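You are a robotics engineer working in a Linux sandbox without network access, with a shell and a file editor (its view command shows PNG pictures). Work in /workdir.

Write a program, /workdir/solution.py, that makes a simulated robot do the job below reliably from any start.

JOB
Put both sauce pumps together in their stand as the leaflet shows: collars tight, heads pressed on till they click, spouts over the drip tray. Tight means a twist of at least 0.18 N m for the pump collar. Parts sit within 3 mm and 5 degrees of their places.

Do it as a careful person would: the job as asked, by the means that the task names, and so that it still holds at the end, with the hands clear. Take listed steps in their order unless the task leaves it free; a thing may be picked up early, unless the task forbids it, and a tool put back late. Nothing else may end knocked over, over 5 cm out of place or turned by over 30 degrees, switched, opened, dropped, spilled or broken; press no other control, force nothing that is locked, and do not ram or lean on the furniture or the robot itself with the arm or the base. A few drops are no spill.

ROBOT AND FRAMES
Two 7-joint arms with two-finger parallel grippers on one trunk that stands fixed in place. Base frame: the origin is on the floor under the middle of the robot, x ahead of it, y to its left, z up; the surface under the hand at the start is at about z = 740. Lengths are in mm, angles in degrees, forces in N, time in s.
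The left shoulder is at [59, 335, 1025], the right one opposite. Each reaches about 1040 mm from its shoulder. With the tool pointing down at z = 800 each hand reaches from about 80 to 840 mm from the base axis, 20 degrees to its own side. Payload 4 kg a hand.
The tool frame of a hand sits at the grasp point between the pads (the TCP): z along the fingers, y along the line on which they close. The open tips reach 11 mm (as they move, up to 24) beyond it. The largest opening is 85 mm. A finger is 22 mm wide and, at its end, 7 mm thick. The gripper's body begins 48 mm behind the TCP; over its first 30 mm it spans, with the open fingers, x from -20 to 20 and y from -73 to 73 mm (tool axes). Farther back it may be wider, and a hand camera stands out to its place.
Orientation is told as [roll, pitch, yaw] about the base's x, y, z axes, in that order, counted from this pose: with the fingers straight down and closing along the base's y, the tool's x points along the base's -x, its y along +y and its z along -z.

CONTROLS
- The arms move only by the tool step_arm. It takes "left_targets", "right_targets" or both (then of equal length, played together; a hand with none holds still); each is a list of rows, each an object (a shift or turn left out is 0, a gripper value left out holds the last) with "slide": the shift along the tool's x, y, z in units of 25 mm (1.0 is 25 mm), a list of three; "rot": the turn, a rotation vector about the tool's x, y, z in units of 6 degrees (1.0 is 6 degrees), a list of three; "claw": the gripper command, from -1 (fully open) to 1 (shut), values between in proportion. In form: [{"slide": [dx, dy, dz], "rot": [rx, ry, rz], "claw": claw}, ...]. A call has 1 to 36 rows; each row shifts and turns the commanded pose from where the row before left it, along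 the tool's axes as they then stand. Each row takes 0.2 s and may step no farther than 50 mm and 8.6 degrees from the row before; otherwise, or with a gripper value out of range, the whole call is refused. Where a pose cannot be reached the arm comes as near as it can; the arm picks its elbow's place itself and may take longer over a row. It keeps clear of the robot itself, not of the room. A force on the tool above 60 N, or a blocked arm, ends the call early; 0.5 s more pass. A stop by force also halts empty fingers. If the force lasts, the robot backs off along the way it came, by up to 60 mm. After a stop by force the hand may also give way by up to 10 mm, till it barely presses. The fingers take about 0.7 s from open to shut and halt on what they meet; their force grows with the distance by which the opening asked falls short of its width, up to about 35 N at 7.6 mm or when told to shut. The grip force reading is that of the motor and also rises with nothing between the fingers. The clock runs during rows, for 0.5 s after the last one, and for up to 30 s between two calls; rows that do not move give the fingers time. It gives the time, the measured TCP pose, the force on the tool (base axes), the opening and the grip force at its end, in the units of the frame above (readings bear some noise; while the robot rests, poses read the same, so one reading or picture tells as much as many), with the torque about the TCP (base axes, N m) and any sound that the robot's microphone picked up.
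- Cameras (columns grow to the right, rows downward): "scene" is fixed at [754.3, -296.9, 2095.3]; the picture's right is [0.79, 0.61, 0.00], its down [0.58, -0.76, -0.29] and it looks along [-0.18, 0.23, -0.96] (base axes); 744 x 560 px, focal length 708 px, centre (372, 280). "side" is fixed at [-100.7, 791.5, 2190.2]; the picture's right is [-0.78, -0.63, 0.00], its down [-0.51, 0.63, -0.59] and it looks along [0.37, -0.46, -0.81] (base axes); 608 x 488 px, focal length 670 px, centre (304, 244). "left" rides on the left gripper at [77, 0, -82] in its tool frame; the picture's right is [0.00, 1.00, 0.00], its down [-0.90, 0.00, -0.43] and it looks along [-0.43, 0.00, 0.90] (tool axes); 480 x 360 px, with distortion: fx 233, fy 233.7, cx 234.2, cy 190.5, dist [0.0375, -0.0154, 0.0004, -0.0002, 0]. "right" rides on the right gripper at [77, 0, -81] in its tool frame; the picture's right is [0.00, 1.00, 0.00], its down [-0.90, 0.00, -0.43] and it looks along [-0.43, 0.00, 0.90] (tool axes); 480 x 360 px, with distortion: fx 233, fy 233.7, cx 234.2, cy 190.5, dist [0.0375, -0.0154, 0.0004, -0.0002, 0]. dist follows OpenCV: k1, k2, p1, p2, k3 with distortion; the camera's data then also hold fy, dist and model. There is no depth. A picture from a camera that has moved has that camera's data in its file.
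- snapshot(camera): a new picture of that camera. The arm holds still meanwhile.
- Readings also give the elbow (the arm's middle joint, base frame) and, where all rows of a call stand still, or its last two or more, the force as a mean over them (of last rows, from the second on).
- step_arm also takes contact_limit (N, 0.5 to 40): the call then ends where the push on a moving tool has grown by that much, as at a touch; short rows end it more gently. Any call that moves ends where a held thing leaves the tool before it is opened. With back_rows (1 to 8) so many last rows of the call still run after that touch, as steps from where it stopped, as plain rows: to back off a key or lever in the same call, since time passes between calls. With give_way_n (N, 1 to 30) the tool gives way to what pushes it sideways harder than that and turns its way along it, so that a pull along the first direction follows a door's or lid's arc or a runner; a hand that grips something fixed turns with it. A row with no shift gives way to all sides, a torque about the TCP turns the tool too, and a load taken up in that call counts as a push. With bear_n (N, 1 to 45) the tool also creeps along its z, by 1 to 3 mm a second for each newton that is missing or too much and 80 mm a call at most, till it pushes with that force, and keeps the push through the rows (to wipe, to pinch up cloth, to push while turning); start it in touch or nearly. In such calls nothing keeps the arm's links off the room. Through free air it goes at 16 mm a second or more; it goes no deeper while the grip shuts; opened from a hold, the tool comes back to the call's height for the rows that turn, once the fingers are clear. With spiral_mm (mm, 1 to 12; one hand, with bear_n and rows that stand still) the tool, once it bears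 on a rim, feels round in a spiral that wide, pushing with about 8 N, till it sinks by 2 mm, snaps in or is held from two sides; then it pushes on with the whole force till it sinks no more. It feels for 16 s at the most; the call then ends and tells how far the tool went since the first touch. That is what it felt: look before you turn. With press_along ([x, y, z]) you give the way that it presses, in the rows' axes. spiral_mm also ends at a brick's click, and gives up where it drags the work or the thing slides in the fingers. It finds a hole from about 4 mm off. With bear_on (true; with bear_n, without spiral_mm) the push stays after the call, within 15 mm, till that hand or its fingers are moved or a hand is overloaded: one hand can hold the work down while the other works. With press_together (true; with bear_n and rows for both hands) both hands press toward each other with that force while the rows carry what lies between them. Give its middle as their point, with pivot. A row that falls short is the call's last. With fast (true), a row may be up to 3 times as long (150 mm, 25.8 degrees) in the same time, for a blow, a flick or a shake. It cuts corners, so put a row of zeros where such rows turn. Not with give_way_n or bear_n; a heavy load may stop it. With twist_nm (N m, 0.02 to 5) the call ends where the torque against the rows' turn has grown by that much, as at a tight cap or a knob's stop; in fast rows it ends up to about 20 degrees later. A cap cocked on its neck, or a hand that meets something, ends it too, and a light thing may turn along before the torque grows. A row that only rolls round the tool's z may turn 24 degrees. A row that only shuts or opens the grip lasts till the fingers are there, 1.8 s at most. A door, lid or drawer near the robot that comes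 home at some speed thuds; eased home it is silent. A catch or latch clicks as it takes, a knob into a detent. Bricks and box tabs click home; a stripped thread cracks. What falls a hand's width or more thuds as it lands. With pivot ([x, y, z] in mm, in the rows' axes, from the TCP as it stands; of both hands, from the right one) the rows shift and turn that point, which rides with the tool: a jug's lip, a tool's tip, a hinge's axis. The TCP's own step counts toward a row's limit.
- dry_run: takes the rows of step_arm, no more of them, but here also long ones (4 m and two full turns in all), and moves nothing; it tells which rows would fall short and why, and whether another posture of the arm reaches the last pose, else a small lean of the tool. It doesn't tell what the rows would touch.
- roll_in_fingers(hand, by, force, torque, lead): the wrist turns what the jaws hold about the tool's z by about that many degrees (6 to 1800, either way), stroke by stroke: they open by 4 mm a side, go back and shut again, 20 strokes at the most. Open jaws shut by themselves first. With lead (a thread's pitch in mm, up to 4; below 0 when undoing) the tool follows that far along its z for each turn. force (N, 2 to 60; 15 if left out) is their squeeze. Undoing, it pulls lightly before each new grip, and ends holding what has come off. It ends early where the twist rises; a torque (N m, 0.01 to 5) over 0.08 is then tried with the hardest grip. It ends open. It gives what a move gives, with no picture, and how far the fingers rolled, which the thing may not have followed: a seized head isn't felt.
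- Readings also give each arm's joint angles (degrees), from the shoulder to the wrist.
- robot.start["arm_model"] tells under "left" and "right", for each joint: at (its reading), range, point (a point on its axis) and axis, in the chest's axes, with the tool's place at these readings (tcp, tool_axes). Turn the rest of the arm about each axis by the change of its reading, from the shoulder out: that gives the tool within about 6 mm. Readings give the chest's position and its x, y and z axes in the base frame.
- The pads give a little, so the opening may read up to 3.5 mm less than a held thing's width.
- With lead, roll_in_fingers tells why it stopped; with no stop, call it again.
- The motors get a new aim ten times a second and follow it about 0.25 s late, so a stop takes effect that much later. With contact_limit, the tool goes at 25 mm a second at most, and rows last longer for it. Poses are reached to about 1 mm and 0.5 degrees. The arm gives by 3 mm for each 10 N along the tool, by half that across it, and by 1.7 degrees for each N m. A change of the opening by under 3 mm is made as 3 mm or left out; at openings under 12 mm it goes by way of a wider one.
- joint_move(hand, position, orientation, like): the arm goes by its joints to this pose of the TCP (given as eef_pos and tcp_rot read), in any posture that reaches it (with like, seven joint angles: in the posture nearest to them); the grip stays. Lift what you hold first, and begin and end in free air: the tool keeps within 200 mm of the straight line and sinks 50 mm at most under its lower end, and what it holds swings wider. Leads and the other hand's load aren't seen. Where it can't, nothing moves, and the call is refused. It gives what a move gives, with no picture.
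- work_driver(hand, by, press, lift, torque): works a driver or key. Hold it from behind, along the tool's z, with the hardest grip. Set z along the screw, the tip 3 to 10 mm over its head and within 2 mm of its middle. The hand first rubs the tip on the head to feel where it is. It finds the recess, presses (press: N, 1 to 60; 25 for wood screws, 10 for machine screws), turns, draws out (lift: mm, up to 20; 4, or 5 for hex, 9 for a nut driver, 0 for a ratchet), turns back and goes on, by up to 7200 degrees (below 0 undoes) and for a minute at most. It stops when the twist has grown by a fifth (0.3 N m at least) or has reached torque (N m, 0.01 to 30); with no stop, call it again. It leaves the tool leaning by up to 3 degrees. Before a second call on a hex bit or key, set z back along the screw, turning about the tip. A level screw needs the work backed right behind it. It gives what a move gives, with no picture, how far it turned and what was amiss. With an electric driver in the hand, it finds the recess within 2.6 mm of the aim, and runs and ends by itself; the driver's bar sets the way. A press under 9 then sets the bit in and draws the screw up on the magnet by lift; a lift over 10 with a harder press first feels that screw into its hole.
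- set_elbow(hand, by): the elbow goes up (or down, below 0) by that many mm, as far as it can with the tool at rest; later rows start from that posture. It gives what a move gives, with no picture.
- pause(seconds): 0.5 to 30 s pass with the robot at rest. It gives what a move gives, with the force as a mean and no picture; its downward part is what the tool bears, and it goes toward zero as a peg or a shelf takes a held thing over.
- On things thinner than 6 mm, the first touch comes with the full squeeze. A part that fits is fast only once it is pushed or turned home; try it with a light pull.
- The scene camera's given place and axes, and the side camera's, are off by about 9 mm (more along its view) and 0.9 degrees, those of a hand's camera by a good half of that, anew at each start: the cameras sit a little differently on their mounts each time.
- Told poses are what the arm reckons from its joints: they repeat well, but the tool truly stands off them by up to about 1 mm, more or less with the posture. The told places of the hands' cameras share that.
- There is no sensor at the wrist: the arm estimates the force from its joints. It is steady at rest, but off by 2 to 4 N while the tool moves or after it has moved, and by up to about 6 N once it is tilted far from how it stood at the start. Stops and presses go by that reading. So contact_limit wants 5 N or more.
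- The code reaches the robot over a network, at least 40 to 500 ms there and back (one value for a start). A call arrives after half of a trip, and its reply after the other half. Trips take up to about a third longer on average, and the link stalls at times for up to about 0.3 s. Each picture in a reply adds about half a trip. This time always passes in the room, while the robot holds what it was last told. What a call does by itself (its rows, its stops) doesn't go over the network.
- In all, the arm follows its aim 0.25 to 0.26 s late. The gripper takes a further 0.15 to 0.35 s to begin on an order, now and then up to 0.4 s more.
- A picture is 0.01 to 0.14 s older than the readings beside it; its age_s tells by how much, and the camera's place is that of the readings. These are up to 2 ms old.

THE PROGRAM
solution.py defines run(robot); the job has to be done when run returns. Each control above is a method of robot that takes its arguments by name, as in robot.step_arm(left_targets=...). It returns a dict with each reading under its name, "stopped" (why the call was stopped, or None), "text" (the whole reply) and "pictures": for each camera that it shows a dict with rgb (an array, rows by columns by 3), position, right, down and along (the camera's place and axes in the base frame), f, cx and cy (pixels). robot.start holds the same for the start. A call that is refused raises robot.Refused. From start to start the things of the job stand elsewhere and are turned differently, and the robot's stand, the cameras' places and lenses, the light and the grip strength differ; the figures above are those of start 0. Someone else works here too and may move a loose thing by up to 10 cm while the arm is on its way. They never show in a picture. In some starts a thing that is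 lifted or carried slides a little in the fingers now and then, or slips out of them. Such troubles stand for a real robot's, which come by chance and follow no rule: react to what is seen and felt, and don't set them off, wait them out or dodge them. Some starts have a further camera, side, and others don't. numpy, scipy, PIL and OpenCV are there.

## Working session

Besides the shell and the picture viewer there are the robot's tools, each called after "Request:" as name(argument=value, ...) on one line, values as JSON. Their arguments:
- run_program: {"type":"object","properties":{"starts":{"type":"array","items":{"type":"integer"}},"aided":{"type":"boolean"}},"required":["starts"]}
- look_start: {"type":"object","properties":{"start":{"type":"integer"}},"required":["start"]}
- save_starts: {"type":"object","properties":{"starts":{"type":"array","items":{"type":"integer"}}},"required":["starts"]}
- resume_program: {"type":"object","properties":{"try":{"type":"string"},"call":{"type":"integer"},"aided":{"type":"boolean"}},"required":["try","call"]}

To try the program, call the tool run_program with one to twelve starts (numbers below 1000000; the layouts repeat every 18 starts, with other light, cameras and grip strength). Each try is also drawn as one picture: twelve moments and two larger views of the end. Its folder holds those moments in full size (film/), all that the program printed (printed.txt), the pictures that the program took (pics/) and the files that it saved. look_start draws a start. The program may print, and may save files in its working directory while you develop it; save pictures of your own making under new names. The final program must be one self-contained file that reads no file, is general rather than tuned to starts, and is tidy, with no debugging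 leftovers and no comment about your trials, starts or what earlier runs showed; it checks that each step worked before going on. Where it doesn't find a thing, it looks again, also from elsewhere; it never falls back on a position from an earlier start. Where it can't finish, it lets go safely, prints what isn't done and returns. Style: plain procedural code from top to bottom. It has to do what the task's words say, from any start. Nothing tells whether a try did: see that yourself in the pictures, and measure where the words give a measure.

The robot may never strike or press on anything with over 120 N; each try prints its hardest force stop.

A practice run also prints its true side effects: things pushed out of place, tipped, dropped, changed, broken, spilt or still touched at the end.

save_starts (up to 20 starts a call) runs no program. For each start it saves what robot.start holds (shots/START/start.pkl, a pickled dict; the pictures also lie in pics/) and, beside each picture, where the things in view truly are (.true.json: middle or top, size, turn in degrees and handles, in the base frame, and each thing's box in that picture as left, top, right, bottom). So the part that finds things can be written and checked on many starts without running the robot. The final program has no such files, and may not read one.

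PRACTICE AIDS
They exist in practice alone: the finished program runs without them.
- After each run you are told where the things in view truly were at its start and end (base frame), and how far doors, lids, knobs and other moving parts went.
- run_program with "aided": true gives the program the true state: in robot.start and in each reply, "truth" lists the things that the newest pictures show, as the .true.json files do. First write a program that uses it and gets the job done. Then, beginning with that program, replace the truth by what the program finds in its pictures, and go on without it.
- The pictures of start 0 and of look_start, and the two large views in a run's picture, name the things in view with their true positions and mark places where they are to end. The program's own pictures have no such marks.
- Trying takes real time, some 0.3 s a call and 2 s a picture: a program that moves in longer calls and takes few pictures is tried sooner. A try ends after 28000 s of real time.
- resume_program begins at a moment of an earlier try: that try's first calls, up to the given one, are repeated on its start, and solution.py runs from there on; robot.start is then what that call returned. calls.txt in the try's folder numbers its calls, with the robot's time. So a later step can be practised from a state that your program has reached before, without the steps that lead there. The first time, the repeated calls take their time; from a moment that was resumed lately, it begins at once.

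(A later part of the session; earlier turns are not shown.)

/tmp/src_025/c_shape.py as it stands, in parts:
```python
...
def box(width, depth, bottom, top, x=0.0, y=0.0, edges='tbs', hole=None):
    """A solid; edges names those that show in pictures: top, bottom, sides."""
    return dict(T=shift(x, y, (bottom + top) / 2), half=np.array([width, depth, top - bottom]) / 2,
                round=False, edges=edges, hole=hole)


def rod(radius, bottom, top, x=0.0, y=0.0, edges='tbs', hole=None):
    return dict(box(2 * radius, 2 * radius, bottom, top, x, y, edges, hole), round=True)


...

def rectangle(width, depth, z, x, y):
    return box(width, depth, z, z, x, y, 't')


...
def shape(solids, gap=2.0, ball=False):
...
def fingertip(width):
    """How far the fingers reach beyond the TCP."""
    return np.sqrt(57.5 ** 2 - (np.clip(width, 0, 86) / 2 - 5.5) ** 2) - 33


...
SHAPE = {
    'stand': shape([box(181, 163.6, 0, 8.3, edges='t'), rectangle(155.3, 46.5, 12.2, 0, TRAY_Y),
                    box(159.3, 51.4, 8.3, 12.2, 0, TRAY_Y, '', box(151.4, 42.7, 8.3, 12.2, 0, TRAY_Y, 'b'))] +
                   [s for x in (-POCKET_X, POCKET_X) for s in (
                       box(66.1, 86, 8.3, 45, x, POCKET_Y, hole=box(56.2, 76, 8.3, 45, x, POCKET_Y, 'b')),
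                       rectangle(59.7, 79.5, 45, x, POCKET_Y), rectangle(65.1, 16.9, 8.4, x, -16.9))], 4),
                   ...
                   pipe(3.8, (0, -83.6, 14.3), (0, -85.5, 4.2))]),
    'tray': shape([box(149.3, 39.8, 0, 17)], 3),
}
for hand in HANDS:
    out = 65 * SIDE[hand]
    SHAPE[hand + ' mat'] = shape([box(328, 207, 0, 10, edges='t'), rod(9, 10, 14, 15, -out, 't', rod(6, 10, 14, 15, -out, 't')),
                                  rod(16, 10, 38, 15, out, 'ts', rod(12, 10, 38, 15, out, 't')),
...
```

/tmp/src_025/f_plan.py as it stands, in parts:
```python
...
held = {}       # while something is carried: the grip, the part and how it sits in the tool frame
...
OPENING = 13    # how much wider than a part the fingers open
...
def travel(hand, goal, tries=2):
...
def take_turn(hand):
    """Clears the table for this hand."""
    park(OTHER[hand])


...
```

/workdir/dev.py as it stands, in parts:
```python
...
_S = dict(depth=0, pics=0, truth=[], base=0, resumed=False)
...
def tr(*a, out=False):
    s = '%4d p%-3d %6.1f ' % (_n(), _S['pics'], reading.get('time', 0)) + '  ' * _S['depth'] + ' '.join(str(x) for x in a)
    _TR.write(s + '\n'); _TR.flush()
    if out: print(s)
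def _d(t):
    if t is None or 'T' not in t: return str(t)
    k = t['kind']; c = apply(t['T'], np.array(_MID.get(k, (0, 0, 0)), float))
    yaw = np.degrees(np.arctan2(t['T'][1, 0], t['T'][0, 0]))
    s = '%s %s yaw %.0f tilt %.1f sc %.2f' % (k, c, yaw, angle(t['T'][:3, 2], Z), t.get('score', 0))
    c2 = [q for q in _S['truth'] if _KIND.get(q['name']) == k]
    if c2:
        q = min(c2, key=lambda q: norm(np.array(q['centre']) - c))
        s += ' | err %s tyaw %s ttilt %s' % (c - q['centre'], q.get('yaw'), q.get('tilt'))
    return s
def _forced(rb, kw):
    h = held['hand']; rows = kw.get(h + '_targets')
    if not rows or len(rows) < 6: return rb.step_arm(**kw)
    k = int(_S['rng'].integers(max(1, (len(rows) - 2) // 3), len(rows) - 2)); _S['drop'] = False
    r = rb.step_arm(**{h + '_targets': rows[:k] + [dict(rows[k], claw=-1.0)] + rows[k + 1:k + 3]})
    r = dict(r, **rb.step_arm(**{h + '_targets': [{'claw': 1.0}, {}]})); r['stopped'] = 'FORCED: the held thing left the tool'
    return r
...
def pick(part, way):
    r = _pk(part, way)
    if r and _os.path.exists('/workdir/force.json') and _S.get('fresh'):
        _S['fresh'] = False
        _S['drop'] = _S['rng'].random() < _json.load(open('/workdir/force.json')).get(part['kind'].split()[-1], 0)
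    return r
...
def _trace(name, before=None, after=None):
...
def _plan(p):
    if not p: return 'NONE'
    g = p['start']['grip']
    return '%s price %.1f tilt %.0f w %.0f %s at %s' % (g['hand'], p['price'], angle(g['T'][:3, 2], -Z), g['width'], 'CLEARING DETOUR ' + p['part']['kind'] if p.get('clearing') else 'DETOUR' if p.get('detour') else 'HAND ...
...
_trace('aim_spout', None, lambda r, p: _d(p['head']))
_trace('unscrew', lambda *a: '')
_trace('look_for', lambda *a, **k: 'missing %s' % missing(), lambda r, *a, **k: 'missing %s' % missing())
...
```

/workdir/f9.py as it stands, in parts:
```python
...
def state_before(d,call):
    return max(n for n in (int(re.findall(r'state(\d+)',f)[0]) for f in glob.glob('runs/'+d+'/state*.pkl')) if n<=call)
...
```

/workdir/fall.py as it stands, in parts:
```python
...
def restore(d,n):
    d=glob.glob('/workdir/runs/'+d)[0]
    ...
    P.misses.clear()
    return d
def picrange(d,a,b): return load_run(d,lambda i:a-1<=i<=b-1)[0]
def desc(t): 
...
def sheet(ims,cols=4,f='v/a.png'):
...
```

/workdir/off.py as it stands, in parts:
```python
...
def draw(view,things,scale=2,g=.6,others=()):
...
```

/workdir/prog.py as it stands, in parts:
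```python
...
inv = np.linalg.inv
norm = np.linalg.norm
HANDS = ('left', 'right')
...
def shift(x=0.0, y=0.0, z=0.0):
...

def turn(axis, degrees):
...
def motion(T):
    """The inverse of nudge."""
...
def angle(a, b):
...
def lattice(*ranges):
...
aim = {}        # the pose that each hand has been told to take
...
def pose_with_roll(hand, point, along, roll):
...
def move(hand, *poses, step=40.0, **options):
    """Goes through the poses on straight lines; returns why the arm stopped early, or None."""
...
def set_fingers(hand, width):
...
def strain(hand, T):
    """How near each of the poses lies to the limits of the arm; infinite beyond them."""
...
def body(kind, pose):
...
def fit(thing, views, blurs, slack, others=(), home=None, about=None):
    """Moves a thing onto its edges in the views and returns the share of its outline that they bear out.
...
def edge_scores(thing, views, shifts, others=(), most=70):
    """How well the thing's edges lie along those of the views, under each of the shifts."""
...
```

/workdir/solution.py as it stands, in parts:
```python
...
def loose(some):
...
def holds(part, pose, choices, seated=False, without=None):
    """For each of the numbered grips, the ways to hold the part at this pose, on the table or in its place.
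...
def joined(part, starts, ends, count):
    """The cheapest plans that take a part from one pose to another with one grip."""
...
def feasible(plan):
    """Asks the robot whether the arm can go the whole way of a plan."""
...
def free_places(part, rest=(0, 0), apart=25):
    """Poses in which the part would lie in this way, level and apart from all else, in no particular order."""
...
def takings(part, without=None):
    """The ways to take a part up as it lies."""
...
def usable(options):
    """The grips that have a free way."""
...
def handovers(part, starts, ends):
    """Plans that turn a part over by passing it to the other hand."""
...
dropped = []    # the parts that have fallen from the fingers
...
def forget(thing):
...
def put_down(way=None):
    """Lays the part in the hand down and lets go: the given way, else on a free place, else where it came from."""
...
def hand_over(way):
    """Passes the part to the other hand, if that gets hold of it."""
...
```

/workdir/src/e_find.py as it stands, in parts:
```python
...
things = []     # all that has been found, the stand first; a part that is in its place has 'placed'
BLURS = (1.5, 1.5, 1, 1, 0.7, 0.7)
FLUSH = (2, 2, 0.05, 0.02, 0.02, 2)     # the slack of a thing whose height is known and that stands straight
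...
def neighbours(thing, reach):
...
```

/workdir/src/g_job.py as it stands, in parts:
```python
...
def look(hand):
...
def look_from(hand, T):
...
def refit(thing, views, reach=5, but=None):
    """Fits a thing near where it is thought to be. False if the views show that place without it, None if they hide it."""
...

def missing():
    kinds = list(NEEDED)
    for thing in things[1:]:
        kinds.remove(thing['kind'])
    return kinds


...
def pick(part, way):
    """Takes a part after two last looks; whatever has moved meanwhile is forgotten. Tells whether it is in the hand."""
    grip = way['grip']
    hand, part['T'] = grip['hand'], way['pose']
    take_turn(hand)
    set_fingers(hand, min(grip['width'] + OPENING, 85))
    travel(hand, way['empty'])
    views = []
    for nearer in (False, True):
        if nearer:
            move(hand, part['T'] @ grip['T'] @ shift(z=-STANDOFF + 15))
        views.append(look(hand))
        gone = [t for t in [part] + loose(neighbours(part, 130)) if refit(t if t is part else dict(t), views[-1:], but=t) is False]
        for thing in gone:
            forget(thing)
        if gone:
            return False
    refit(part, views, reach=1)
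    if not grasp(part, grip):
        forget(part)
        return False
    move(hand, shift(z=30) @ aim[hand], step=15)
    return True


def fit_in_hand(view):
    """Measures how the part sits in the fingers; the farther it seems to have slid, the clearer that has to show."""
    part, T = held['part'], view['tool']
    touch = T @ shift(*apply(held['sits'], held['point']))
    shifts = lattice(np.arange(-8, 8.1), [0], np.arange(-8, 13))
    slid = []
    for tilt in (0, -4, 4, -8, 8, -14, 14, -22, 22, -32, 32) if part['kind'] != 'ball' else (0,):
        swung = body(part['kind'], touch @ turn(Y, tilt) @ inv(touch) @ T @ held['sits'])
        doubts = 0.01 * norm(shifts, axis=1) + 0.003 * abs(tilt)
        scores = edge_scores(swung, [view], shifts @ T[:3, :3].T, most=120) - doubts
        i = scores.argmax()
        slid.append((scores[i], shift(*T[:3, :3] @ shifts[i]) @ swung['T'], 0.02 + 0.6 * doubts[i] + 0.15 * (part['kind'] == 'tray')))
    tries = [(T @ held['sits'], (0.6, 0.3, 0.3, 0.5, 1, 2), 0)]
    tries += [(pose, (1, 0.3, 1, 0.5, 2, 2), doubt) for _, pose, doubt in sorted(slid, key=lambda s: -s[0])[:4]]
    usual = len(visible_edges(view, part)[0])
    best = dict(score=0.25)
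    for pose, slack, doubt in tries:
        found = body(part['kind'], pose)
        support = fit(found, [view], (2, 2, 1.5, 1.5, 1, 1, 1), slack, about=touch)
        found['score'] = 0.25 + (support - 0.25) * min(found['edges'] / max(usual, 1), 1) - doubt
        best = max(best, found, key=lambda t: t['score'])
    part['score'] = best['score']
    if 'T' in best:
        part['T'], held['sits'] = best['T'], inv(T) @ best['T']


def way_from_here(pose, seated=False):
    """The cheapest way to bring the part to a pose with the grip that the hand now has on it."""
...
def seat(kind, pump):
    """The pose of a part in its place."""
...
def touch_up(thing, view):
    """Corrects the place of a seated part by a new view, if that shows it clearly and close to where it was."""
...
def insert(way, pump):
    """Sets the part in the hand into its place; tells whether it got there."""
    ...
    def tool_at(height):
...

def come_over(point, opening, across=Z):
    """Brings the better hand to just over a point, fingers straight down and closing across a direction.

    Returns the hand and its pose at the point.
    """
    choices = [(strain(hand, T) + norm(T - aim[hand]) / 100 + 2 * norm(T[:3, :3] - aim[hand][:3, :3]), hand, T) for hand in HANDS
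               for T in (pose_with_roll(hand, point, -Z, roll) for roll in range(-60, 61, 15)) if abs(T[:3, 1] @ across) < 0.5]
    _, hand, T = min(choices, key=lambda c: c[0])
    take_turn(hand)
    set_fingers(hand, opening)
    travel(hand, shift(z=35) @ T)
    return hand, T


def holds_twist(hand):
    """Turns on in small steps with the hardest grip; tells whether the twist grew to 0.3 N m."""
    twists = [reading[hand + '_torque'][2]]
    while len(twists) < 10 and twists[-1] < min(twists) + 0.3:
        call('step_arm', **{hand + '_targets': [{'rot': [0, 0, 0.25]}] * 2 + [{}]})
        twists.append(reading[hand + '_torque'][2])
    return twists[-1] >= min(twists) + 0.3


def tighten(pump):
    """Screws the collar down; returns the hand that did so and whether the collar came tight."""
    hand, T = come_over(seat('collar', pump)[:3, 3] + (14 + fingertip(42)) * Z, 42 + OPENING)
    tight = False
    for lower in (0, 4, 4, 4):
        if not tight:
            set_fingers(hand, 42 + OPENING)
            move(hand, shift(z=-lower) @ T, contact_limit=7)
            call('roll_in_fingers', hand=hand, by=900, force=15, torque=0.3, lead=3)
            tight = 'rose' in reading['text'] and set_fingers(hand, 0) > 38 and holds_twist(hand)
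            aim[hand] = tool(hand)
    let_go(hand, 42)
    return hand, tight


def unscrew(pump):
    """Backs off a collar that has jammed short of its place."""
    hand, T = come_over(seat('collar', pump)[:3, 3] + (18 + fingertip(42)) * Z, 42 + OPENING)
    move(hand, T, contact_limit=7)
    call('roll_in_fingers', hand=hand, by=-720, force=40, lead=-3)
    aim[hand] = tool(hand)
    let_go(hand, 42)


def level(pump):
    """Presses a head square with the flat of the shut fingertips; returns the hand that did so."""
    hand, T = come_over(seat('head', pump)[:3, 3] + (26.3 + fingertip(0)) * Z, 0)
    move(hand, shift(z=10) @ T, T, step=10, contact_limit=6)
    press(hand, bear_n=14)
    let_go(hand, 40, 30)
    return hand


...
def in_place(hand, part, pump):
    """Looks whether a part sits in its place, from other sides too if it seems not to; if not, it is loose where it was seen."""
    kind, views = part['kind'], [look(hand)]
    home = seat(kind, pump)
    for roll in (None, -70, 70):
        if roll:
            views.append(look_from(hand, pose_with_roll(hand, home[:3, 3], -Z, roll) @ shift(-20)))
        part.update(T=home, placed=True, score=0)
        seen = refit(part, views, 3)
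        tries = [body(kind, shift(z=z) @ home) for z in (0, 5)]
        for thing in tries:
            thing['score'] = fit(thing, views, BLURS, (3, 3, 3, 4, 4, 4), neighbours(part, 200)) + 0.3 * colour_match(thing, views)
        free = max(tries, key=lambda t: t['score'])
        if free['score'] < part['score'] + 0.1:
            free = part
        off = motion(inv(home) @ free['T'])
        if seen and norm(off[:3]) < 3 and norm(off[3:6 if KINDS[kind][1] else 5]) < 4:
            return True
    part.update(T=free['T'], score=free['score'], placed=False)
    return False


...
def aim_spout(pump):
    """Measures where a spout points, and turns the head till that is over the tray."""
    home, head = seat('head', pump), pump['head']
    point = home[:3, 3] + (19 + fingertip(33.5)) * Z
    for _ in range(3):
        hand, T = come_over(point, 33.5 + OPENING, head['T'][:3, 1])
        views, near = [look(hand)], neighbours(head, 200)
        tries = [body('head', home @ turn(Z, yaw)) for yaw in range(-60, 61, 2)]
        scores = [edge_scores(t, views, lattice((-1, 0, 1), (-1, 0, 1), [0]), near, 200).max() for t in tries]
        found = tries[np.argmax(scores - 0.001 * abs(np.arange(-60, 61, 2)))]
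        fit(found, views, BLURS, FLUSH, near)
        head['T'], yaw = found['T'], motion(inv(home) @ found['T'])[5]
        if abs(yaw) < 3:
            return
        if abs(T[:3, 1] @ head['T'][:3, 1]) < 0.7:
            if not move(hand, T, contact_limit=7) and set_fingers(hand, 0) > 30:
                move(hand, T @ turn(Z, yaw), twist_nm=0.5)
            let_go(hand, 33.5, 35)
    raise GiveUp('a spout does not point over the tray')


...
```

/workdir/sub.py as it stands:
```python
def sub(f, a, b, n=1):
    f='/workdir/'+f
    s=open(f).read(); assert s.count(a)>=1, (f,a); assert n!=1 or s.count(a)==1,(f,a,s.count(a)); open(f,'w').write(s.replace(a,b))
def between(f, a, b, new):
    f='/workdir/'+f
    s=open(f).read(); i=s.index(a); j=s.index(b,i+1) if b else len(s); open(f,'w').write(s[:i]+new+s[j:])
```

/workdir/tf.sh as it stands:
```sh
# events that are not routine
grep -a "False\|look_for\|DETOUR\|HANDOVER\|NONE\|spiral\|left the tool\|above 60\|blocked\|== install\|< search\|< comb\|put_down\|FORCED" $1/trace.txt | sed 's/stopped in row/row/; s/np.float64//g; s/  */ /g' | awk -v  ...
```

```bash
cd /workdir && python - <<'EOF'
from sub import *
C='src/c_shape.py'; E='src/e_find.py'; G='src/g_job.py'; F='src/f_plan.py'
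sub(C,"""    'tray': shape([box(149.3, 39.8, 0, 17)], 3),
""","""    'tray': shape([box(149.3, 39.8, 0, 17)], 3),
    'top of jar': shape([rectangle(48.7, 69.5, 78)]),
    'top of collar': shape([rod(7, 26.6, 26.6, edges='t')], 1.5),
    'top of tray': shape([rectangle(130, 27, 17), rectangle(130, 33, 17)]),
""")
sub(C,"def rectangle(width, depth, z, x, y):","def rectangle(width, depth, z, x=0.0, y=0.0):")
sub(G,'''def missing():
''','''def wrong_way_up(part, views):
    """Whether the views show the other end than was thought of a dropped part whose ends are alike in outline; corrects that."""
    name = part['kind'].split()[-1]
    least = {'jar': 0.2, 'collar': 0.33, 'tray': 0.13}.get(name)
    if part['kind'] not in dropped or not least or abs(part['T'][2, 2]) < 0.8:
        return False
    turned_over = part['T'] @ shift(z=SHAPE[part['kind']]['bulk'][:, 2].max()) @ turn(X, 180)
    top = body('top of ' + name, max(part['T'], turned_over, key=lambda T: T[2, 2]))
    if (fit(top, views, [0.7], FLUSH) > least) == (part['T'][2, 2] > 0) or top['edges'] < 15:
        return False
    part['T'] = turned_over
    return True


def follow_stand(hand, view):
    """Tells whether the stand has been moved, and if so notes the new place of it and of all that is in it."""
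    stand, seen, here = things[0], dict(things[0]), aim[hand]
    if refit(seen, [view], 2, but=stand) is None or seen['score'] > 0.73:
        return False
    views = [view, look_from(hand, shift(z=120) @ here)]
    move(hand, here)
    shifts = lattice(range(-111, 112, 3), range(-111, 112, 3), [0])
    tries = [body('stand', stand['T'] @ turn(Z, yaw)) for yaw in range(-20, 21, 2)]
    scores = np.array([edge_scores(t, views, shifts, most=150) for t in tries])
    i, j = np.unravel_index(scores.argmax(), scores.shape)
    found = body('stand', shift(*shifts[j]) @ tries[i]['T'])
    fit(found, views, (2,) + BLURS, FLUSH, [held['part']] if held else [])
    if norm(motion(inv(stand['T']) @ found['T'])) < 4:
        return False
    change = found['T'] @ inv(stand['T'])
    for thing in things:
        if thing.get('placed'):
            thing['T'] = change @ thing['T']
    return True


def missing():
''')
sub(G,"""    refit(part, views, reach=1)
    if not grasp""","""    refit(part, views, reach=1)
    if wrong_way_up(part, views):
        return False
    if not grasp""")
sub(G,"""    fit_in_hand(view)
    for name in [into] + ['plunger'] * (kind == 'collar'):
        touch_up(pump[name], view)
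    if angle(tool_at(0)[:3, 2], way['tool'][:3, 2]) > 8:
        way = way_from_here(shift(z=early) @ seat(kind, pump), True)
        return way['price'] < np.inf and insert(way, pump)
""","""    fit_in_hand(view)
    if follow_stand(hand, view) or angle(tool_at(0)[:3, 2], way['tool'][:3, 2]) > 8:
        way = way_from_here(shift(z=early) @ seat(kind, pump), True)
        return way['price'] < np.inf and insert(way, pump)
    for name in [into] + ['plunger'] * (kind == 'collar'):
        touch_up(pump[name], view)
""")
between(G,"def come_over(","def holds_twist",'''def come_over(kind, pump, height, opening, across=Z):
    """Brings the better hand to just over a point at a height over a part's foot, fingers straight down and closing across a direction.

    Returns the hand, its pose at the point and its view.
    """
    point = seat(kind, pump)[:3, 3] + height * Z
    choices = [(strain(hand, T) + norm(T - aim[hand]) / 100 + 2 * norm(T[:3, :3] - aim[hand][:3, :3]), hand, T) for hand in HANDS
               for T in (pose_with_roll(hand, point, -Z, roll) for roll in range(-60, 61, 15)) if abs(T[:3, 1] @ across) < 0.5]
    _, hand, T = min(choices, key=lambda c: c[0])
    take_turn(hand)
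    set_fingers(hand, opening)
    travel(hand, shift(z=35) @ T)
    view = look(hand)
    return come_over(kind, pump, height, opening, across) if follow_stand(hand, view) else (hand, T, view)


''')
sub(G,"hand, T = come_over(seat('collar', pump)[:3, 3] + (14 + fingertip(42)) * Z, 42 + OPENING)","hand, T, _ = come_over('collar', pump, 14 + fingertip(42), 42 + OPENING)")
sub(G,"hand, T = come_over(seat('collar', pump)[:3, 3] + (18 + fingertip(42)) * Z, 42 + OPENING)","hand, T, _ = come_over('collar', pump, 18 + fingertip(42), 42 + OPENING)")
sub(G,"hand, T = come_over(seat('head', pump)[:3, 3] + (26.3 + fingertip(0)) * Z, 0)","hand, T, _ = come_over('head', pump, 26.3 + fingertip(0), 0)")
sub(G,"""    home, head = seat('head', pump), pump['head']
    point = home[:3, 3] + (19 + fingertip(33.5)) * Z
    for _ in range(3):
        hand, T = come_over(point, 33.5 + OPENING, head['T'][:3, 1])
        views, near = [look(hand)], neighbours(head, 200)
""","""    head = pump['head']
    for _ in range(3):
        hand, T, view = come_over('head', pump, 19 + fingertip(33.5), 33.5 + OPENING, head['T'][:3, 1])
        home, views, near = seat('head', pump), [view], neighbours(head, 200)
""")
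sub(G,"""        seen = refit(part, views, 3)
""","""        seen = refit(part, views, 3)
        if kind != 'collar' and wrong_way_up(part, views):
            part.update(placed=False, score=1)
            return False
""")
EOF
grep -n "def insert" -A32 src/g_job.py | tail -14; python t35.py 022 2>&1 | head -20
```

```text
397-    fit_in_hand(view)
398-    if follow_stand(hand, view) or angle(tool_at(0)[:3, 2], way['tool'][:3, 2]) > 8:
399-        way = way_from_here(shift(z=early) @ seat(kind, pump), True)
400-        return way['price'] < np.inf and insert(way, pump)
401-    for name in [into] + ['plunger'] * (kind == 'collar'):
402-        touch_up(pump[name], view)
403-    entry = raised(tool_at(over), carried(hand)[1], travel_level())
404-    if kind == 'tray':
405-        entry = shift(*-45 * seat(kind, pump)[:3, 1]) @ tool_at(over + 6)
406-    move(hand, entry)
407-    for attempt in range(4):
408-        if holding():
409-            move(hand, tool_at(over))
410-        if not holding():
022_start118 head yaw/tilt [(0.0, 0), (0.0, 0)] | 
022_start120 head yaw/tilt [(0.0, 0), (-1.0, 0)] | collar@314 [ 46 -32   0] t0; tray@433 [ 27 482   0] t0
022_start121 head yaw/tilt [(0.0, 0), (1.0, 0)] | tray@378 [ 43 528   0] t0
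022_start122 head yaw/tilt [(0.0, 0)] | barrel@146 [ -61 -187  -37] t95; barrel@213 [-128   87   43] t0
022_start123 head yaw/tilt [(0.0, 0), (0.0, 0)] | 
022_start124 head yaw/tilt [(1.0, 0)] | head@420 [233 -60  -2] t77
022_start125 head yaw/tilt [(0.0, 0), (1.0, 0)] | 
022_start127 head yaw/tilt [(0.0, 0), (0.0, 0)] | barrel@182 [-75 107  43] t0
022_start128 head yaw/tilt [(0.0, 0), (-1.0, 0)] | 
```

```bash
cd /workdir && cat > exp2.py <<'EOF'

_assemble = assemble
def assemble():
    rng = _S['rng']; moved = []
    flip_tray = rng.random() < 0.6
    for kind, rest in (('collar', None), ('tray', None if flip_tray else (90, 0)), ('chocolate jar', None if rng.random() < 0.3 else (0, 90)), ('strawberry jar', (90, 0)), ('collar', (90, 0))):
        part = [t for t in loose(things) if t['kind'] == kind and not t.get('done')][0]
        part['done'] = True
        if rest is None:
            T0 = part['T']
            part['T'] = part['T'] @ shift(z=SHAPE[kind]['bulk'][:, 2].max()) @ turn(X, 180)
            plans = handovers(part, takings(part), None)
        else:
            T0 = part['T']; starts = takings(part); takes = usable(starts); plans = []
            for pose in itertools.islice(free_places(part, rest, 30), 80):
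                plans += joined(part, starts, holds(part, pose, takes), 1)[:1]
        plan = next((p for p in sorted(plans, key=lambda p: p['price']) if feasible(p)), None)
        tr('plan', kind, rest, _plan(plan), out=True)
        if not plan: part['T'] = T0; continue
        part['taken'] = plan['start']
        if not pick(part, plan['start']): break
        if rest is None:
            hand_over(plan['end']); put_down()
        else:
            put_down(plan['end'])
        moved.append(part)
    for part in moved:
        forget(part); dropped.append(part['kind'])
    _S['fakes'] = ['strawberry jar', 'ball']
    _assemble()
_ins = insert
def insert(way, pump):
    if held['part']['kind'] in _S['fakes']:
        _S['fakes'].remove(held['part']['kind'])
        st = things[0]['T']; D = st @ turn(Z, _S['rng'].uniform(0, 360)); D = D @ shift(_S['rng'].uniform(20, 70)) @ inv(D) @ st @ turn(Z, 4) @ inv(st)
        for t in things:
            if t.get('placed'): t['T'] = D @ t['T']
        tr('FAKE stand move', _d(things[0]), out=True)
        way = dict(way, loaded=shift(*(D @ st - st)[:3, 3]) @ way['loaded'])
    return _ins(way, pump)
EOF
python - <<'EOF'
from sub import *
sub('dev.py',"_trace('unscrew'","""_fs, _ww = follow_stand, wrong_way_up
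def follow_stand(*a):
    r = _fs(*a)
    if r: tr('STAND MOVED', _d(things[0]), out=True)
    return r
def wrong_way_up(part, views):
    r = _ww(part, views)
    if r: tr('WRONG WAY UP, now', _d(part), out=True)
    return r
_trace('unscrew'""")
sub('dev.py',"c2 = [q for q in _S['truth'] if","c2 = [q for q in _S['truth'] or [] if")
sub('dev.py',"k = int(_S['rng'].integers(max(1, (len(rows) - 2) // 3), len(rows) - 2))","k = int(_S['rng'].integers(1, min(12, len(rows) - 2)))")
sub('tf.sh','FORCED"','FORCED\\|WRONG\\|STAND"')
EOF
cat src/*.py dev.py exp2.py > solution.py && python -m py_compile solution.py
```

```text
(no output)
```

Request:
run_program(starts=[218,219,220,221], aided=true)

```text
start 218: the program ran to its end; ended at 1475 s after 684 calls; force stops 0; side effects: none; picture: runs/027_start218/film.png
truly, at the start (base frame, mm): pump stand middle [454.0, 11.0, 762.0], turned -100.0 degrees; strawberry jar middle [694.0, 266.0, 789.0], turned 65.0 degrees; jar lid middle [682.0, 174.0, 762.0], turned 107.0 degrees; pump barrel middle [487.0, 221.0, 796.0], turned 14.0 degrees; valve ball middle [466.0, 159.0, 757.0], turned 87.0 degrees; pump plunger middle [499.0, 278.0, 801.0], turned -139.0 degrees; chocolate jar middle [654.0, -320.0, 789.0], turned -139.0 degrees; jar lid middle [632.0, -191.0, 762.0], turned -180.0 degrees; pump barrel middle [529.0, -158.0, 796.0], turned -89.0 degrees; valve ball middle [539.0, -270.0, 757.0], turned 168.0 degrees; pump plunger middle [513.0, -387.0, 791.0], turned 54.0 degrees; drip tray middle [372.0, -305.0, 759.0], turned -69.0 degrees; pump collar middle [637.0, 390.0, 753.0], turned -60.0 degrees; pump head middle [392.0, 280.0, 760.0], turned -127.0 degrees; pump collar middle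 [480.0, -180.0, 763.0], turned -90.0 degrees; pump head middle [474.0, -275.0, 763.0], turned 175.0 degrees
truly, at the end (base frame, mm): pump stand middle [454.0, 11.0, 762.0], turned -100.0 degrees; strawberry jar middle [499.0, 53.0, 787.0], turned 79.0 degrees; jar lid middle [483.0, -43.0, 832.0], turned 78.0 degrees; pump barrel middle [499.0, 53.0, 806.0], turned -13.0 degrees; valve ball middle [499.0, 53.0, 770.0], turned 55.0 degrees; pump plunger middle [484.0, -42.0, 842.0], turned -180.0 degrees; chocolate jar middle [483.0, -43.0, 787.0], turned -101.0 degrees; jar lid middle [499.0, 53.0, 832.0], turned -101.0 degrees; pump barrel middle [483.0, -42.0, 806.0], turned -63.0 degrees; pump plunger middle [499.0, 53.0, 842.0], turned 93.0 degrees; drip tray middle [401.0, 20.0, 757.0], turned -100.0 degrees; pump collar middle [499.0, 53.0, 846.0], turned -171.0 degrees; pump head middle [448.0, -35.0, 895.0], turned -101.0 degrees; pump collar middle [483.0, -43.0, 846.0], turned -109.0 degrees; pump head middle [464.0, 59.0, 895.0], turned -99.0 degrees; pump parts board middle [540.0, 245.0, 759.0], turned -90.0 degrees
  60 p23   149.7 plan collar None right price 2.0 tilt 180 w 42 HANDOVER at [ 479.5 -179.9  763.3]
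  88 p27   217.1 plan tray None right price 9.1 tilt 150 w 41 HANDOVER at [ 371.4 -304.9  759.1]
 116 p31   294.5 plan chocolate jar (0, 90) NONE
 117 p31   294.5 plan strawberry jar (90, 0) left price 8.1 tilt 45 w 54  at [693.1 266.  783.5]
 133 p34   330.4 plan collar (90, 0) NONE
 216 p66   520.0 FAKE stand move stand [430.6 -22.8 762.5] yaw -96 tilt 0.0 sc 0.00 | err [-23.4 -33.8   0.5] tyaw -100.0 ttilt 0
 223 p68   536.4   STAND MOVED stand [453.1  11.6 762.5] yaw -100 tilt 0.0 sc 0.00 | err [-0.9  0.6  0.5] tyaw -100.0 ttilt 0
 336 p98   719.9 FAKE stand move stand [474.4 -35.4 762.5] yaw -96 tilt 0.0 sc 0.00 | err [ 20.4 -46.4   0.5] tyaw -100.0 ttilt 0
 341 p100  726.8   STAND MOVED stand [453.2  11.4 762.5] yaw -100 tilt 0.0 sc 0.00 | err [-0.8  0.4  0.5] tyaw -100.0 ttilt 0
Both pumps are put together.
 str:218 cho:35 lid:26 lid:30 bar:28 bar:29 bal:98 bal:92 plu:32 plu:30 col:107 col:181 hea:43 hea:46 tra:122 | real 786 cpu 99 calls 685

start 219: the program ran to its end; ended at 1242 s after 589 calls; force stops 0; side effects: none; picture: runs/027_start219/film.png
truly, at the start (base frame, mm): pump stand middle [473.0, 5.0, 762.0], turned 157.0 degrees; strawberry jar middle [589.0, 292.0, 789.0], turned -124.0 degrees; jar lid middle [602.0, 198.0, 762.0], turned -91.0 degrees; pump barrel middle [503.0, 314.0, 796.0], turned -91.0 degrees; valve ball middle [525.0, 154.0, 757.0], turned 88.0 degrees; pump plunger middle [503.0, 249.0, 801.0], turned -91.0 degrees; chocolate jar middle [624.0, -366.0, 786.0], turned 159.0 degrees; jar lid middle [571.0, -185.0, 762.0], turned -98.0 degrees; pump barrel middle [438.0, -374.0, 786.0], turned 21.0 degrees; valve ball middle [529.0, -402.0, 747.0], turned -139.0 degrees; pump plunger middle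 [583.0, -259.0, 801.0], turned 154.0 degrees; drip tray middle [357.0, -350.0, 759.0], turned 94.0 degrees; pump collar middle [389.0, 187.0, 763.0], turned -165.0 degrees; pump head middle [408.0, 276.0, 763.0], turned -73.0 degrees; pump collar middle [429.0, -178.0, 763.0], turned -89.0 degrees; pump head middle [430.0, -274.0, 763.0], turned 1.0 degrees
truly, at the end (base frame, mm): pump stand middle [473.0, 5.0, 762.0], turned 157.0 degrees; strawberry jar middle [330.0, -94.0, 772.0], turned -89.0 degrees; jar lid middle [602.0, 198.0, 762.0], turned -91.0 degrees; pump barrel middle [503.0, 314.0, 796.0], turned -91.0 degrees; valve ball middle [525.0, 154.0, 757.0], turned 88.0 degrees; pump plunger middle [503.0, 249.0, 801.0], turned -91.0 degrees; chocolate jar middle [661.0, 55.0, 767.0], turned -80.0 degrees; jar lid middle [571.0, -185.0, 762.0], turned -98.0 degrees; pump barrel middle [438.0, -374.0, 786.0], turned 21.0 degrees; valve ball middle [529.0, -402.0, 747.0], turned -139.0 degrees; pump plunger middle [583.0, -259.0, 801.0], turned 154.0 degrees; drip tray middle [357.0, -350.0, 759.0], turned 94.0 degrees; pump collar middle [379.0, 180.0, 771.0], turned -60.0 degrees; pump head middle [408.0, 276.0, 763.0], turned -73.0 degrees; pump collar middle [621.0, -60.0, 753.0], turned -172.0 degrees; pump head middle [430.0, -274.0, 763.0], turned 1.0 degrees
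90.2 plan collar (90, 0) left price 14.6 tilt 45 w 42  at [388.7 186.9 763.3]
 250 p78   575.4 FAKE stand move stand [450.1 -52.7 762.5] yaw 161 tilt 0.0 sc 0.00 | err [-22.9 -57.7   0.5] tyaw 157.0 ttilt 0
 256 p80   589.4   STAND MOVED stand [432.8 -43.6 762.5] yaw -180 tilt 0.0 sc 0.00 | err [-40.2 -48.6   0.5] tyaw 157.0 ttilt 0
 261 p82   596.2     STAND MOVED stand [429.8 -39.8 762.5] yaw 179 tilt 0.0 sc 0.00 | err [-43.2 -44.8   0.5] tyaw 157.0 ttilt 0
 266 p84   602.6       STAND MOVED stand [457.3 -39.2 762.5] yaw -178 tilt 0.0 sc 0.00 | err [-15.7 -44.2   0.5] tyaw 157.0 ttilt 0
 271 p86   609.1         STAND MOVED stand [502.2 -42.2 762.5] yaw 178 tilt 0.0 sc 0.00 | err [ 29.2 -47.2   0.5] tyaw 157.0 ttilt 0
 276 p88   615.6           STAND MOVED stand [ 540.6 -145.2  762.5] yaw 179 tilt 0.0 sc 0.00 | err [  67.6 -150.2    0.5] tyaw 157.0 ttilt 0
 281 p90   623.0             STAND MOVED stand [ 573.2 -244.5  762.5] yaw -179 tilt 0.0 sc 0.00 | err [ 100.2 -249.5    0.5] tyaw 157.0 ttilt 0
 304 p95   664.8   STAND MOVED stand [ 574.4 -217.3  762.5] yaw 180 tilt 0.0 sc 0.00 | err [ 101.4 -222.3    0.5] tyaw 157.0 ttilt 0
 309 p97   671.3     STAND MOVED stand [ 573.  -168.8  762.5] yaw -180 tilt 0.0 sc 0.00 | err [ 100.  -173.8    0.5] tyaw 157.0 ttilt 0
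 314 p99   678.1       STAND MOVED stand [ 576.  -213.7  762.5] yaw -180 tilt 0.0 sc 0.00 | err [ 103.  -218.7    0.5] tyaw 157.0 ttilt 0
 331 p105  706.0   WRONG WAY UP, now strawberry jar [ 624.3 -250.5  787.3] yaw -180 tilt 180.0 sc 0.33 | err [-5.7 -2.5 -6.7] tyaw -1.0 ttilt 12
 533 p172 1133.9   STAND MOVED stand [ 572.9 -168.6  762.5] yaw -180 tilt 0.0 sc 0.00 | err [  99.9 -173.6    0.5] tyaw 157.0 ttilt 0
 538 p174 1140.7     STAND MOVED stand [ 575.7 -213.5  762.5] yaw 180 tilt 0.0 sc 0.00 | err [ 102.7 -218.5    0.5] tyaw 157.0 ttilt 0
 555 p180 1168.5   WRONG WAY UP, now strawberry jar [ 623.4 -251.1  787.3] yaw 180 tilt 180.0 sc 0.29 | err [-5.6 -3.1 -6.7] tyaw -3.0 ttilt 12
Stopped: the strawberry jar would not go into its place. Not in place: jar of the strawberry pump, jar of the chocolate pump, lid of the strawberry pump, lid of the chocolate pump, barrel of the strawberry pump, barrel of the chocolate pump, ball of the strawberry pump, ball of the chocolate pump, plunger of the strawberry pump, plunger of the chocolate pump, collar of the strawberry pump, collar of the chocolate pump, head of the strawberry pump, head of the chocolate pump, drip tray.
 | real 642 cpu 135 calls 590

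start 220: the program ran to its end; ended at 1642 s after 738 calls; force stops 0; side effects: none; picture: runs/027_start220/film.png
truly, at the start (base frame, mm): pump stand middle [375.0, 2.0, 762.0], turned 164.0 degrees; strawberry jar middle [546.0, 329.0, 789.0], turned -54.0 degrees; jar lid middle [416.0, 402.0, 752.0], turned -123.0 degrees; pump barrel middle [408.0, 212.0, 796.0], turned -152.0 degrees; valve ball middle [519.0, 165.0, 757.0], turned -161.0 degrees; pump plunger middle [352.0, 219.0, 801.0], turned 161.0 degrees; chocolate jar middle [513.0, -385.0, 784.0], turned -180.0 degrees; jar lid middle [555.0, -195.0, 762.0], turned -90.0 degrees; pump barrel middle [431.0, -367.0, 786.0], turned -76.0 degrees; valve ball middle [421.0, -309.0, 757.0], turned 31.0 degrees; pump plunger middle [499.0, -254.0, 801.0], turned 169.0 degrees; drip tray middle [328.0, -220.0, 759.0], turned 20.0 degrees; pump collar middle [592.0, 189.0, 763.0], turned -90.0 degrees; pump head middle [278.0, 202.0, 760.0], turned -31.0 degrees; pump collar middle [367.0, -329.0, 763.0], turned -99.0 degrees; pump head middle [586.0, -419.0, 753.0], turned -2.0 degrees
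truly, at the end (base frame, mm): pump stand middle [375.0, 2.0, 762.0], turned 164.0 degrees; strawberry jar middle [411.0, -46.0, 787.0], turned 163.0 degrees; jar lid middle [319.0, -21.0, 832.0], turned 163.0 degrees; pump barrel middle [411.0, -47.0, 806.0], turned 177.0 degrees; valve ball middle [411.0, -47.0, 770.0], turned 74.0 degrees; pump plunger middle [410.0, -47.0, 842.0], turned 137.0 degrees; chocolate jar middle [318.0, -21.0, 787.0], turned -17.0 degrees; jar lid middle [411.0, -46.0, 832.0], turned 162.0 degrees; pump barrel middle [319.0, -22.0, 806.0], turned -37.0 degrees; valve ball middle [319.0, -22.0, 770.0], turned 73.0 degrees; pump plunger middle [318.0, -21.0, 842.0], turned -164.0 degrees; drip tray middle [389.0, 55.0, 757.0], turned 164.0 degrees; pump collar middle [319.0, -21.0, 846.0], turned -17.0 degrees; pump head middle [327.0, 14.0, 895.0], turned 165.0 degrees; pump collar middle [411.0, -46.0, 846.0], turned 103.0 degrees; pump head middle [420.0, -12.0, 895.0], turned 165.0 degrees
  56 p23   126.3 plan collar None left price 2.0 tilt 180 w 42 HANDOVER at [592.1 188.8 763.3]
  83 p27   207.9 plan tray None right price 5.7 tilt 180 w 41 HANDOVER at [ 327.3 -219.6  758.6]
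 108 p31   268.3 plan chocolate jar None right price 1.9 tilt 165 w 54 HANDOVER at [ 512.4 -386.   789.6]
 135 p35   327.2 plan strawberry jar (90, 0) left price 9.3 tilt 30 w 54  at [546.1 328.6 783.5]
 153 p38   371.6 plan collar (90, 0) right price 10.6 tilt 45 w 42  at [ 366.4 -329.2  763.4]
 303 p93   717.5 FAKE stand move stand [348.3  -1.6 762.5] yaw 168 tilt 0.0 sc 0.00
 309 p95   728.9   STAND MOVED stand [374.7   2.1 762.5] yaw 164 tilt 0.0 sc 0.00
 448 p129  968.0 FAKE stand move stand [355.8 -35.2 762.5] yaw 168 tilt 0.0 sc 0.00
 453 p131  976.1   STAND MOVED stand [374.3   2.3 762.5] yaw 164 tilt 0.0 sc 0.00
Both pumps are put together.
 str:338 cho:86 lid:28 lid:29 bar:29 bar:32 bal:40 bal:30 plu:29 plu:31 col:118 col:174 hea:54 hea:58 tra:138 | real 863 cpu 106 calls 739

start 221: the program ran to its end; ended at 1756 s after 788 calls; force stops 0; side effects: none; picture: runs/027_start221/film.png
truly, at the start (base frame, mm): pump stand middle [485.0, -7.0, 762.0], turned -15.0 degrees; strawberry jar middle [535.0, 247.0, 789.0], turned 109.0 degrees; jar lid middle [595.0, 395.0, 754.0], turned 174.0 degrees; pump barrel middle [389.0, 243.0, 796.0], turned 27.0 degrees; valve ball middle [511.0, 401.0, 747.0], turned 54.0 degrees; pump plunger middle [315.0, 249.0, 801.0], turned -44.0 degrees; chocolate jar middle [588.0, -335.0, 789.0], turned -22.0 degrees; jar lid middle [576.0, -206.0, 762.0], turned -49.0 degrees; pump barrel middle [490.0, -286.0, 796.0], turned -114.0 degrees; valve ball middle [409.0, -349.0, 757.0], turned 177.0 degrees; pump plunger middle [506.0, -399.0, 791.0], turned 153.0 degrees; drip tray middle [288.0, -304.0, 759.0], turned 128.0 degrees; pump collar middle [528.0, 138.0, 761.0], turned -14.0 degrees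; pump head middle [379.0, 346.0, 760.0], turned 160.0 degrees; pump collar middle [380.0, -180.0, 763.0], turned -90.0 degrees; pump head middle [380.0, -276.0, 763.0], turned 0.0 degrees
truly, at the end (base frame, mm): pump stand middle [485.0, -7.0, 762.0], turned -15.0 degrees; strawberry jar middle [449.0, 41.0, 787.0], turned 164.0 degrees; jar lid middle [542.0, 17.0, 832.0], turned 163.0 degrees; pump barrel middle [542.0, 17.0, 806.0], turned 5.0 degrees; pump plunger middle [448.0, 41.0, 842.0], turned -60.0 degrees; chocolate jar middle [541.0, 17.0, 787.0], turned 164.0 degrees; jar lid middle [449.0, 41.0, 832.0], turned -17.0 degrees; pump plunger middle [542.0, 17.0, 842.0], turned -171.0 degrees; drip tray middle [470.0, -59.0, 757.0], turned 164.0 degrees; pump collar middle [542.0, 17.0, 846.0], turned -105.0 degrees; pump head middle [439.0, 6.0, 895.0], turned -15.0 degrees; pump collar middle [449.0, 41.0, 846.0], turned 122.0 degrees; pump head middle [533.0, -18.0, 895.0], turned -15.0 degrees; pump parts board middle [440.0, -245.0, 759.0], turned -90.0 degrees; pump parts board middle [446.0, 251.0, 759.0], turned -90.0 degrees
  59 p23   153.2 plan collar None right price 2.9 tilt 180 w 42 HANDOVER at [ 380.2 -179.7  763.3]
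  87 p27   220.4 plan tray None right price 9.0 tilt 165 w 41 HANDOVER at [ 287.1 -304.   758.5]
 114 p31   283.9 plan chocolate jar None right price 2.0 tilt 180 w 54 HANDOVER at [ 588.2 -334.7  794.3]
 142 p35   345.5 plan strawberry jar (90, 0) left price 8.5 tilt 45 w 54  at [534.9 246.8 783.5]
 160 p38   391.1 plan collar (90, 0) left price 7.2 tilt 45 w 42  at [528.4 138.3 760.3]
 341 p109  814.9 FAKE stand move stand [422.9 -25.5 762.5] yaw -11 tilt 0.0 sc 0.00
 346 p111  826.1   STAND MOVED stand [484.8  -7.1 762.5] yaw -15 tilt 0.0 sc 0.00
 390 p120  908.0   WRONG WAY UP, now chocolate jar [540.5 219.1 789. ] yaw 161 tilt 180.0 sc 0.53
 520 p151 1142.7 FAKE stand move stand [522.7  21.1 762.5] yaw -11 tilt 0.0 sc 0.00
 525 p153 1151.2   STAND MOVED stand [485.3  -7.5 762.6] yaw -15 tilt 0.0 sc 0.00
Both pumps are put together.
 str:437 cho:157 lid:31 lid:30 bar:32 bar:32 bal:41 bal:31 plu:30 plu:30 col:110 col:170 hea:45 hea:59 tra:96 | real 915 cpu 127 calls 789
```

```bash
cd /workdir && cat > f17.py <<'EOF'
from f9 import *
d=restore('027_start219',state_before('027_start219',250)); V=picrange(d,79,80)
st=things[0]; print(desc(st))
ims=[draw(v,[st],1) for v in V]
for s in (218,220,221):
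    d2='027_start%d'%s; full=glob.glob('runs/'+d2)[0]; ims.append(cv2.resize(cv2.imread(full+'/film.png')[600:,:640],(576,360))[:,48:528])
sheet(ims,3)
EOF
rm -f v/a.png; python f17.py
```

```text
stand [472.98   4.88 762.5 ] yaw 157 tilt 0.0 sc 0.00
```

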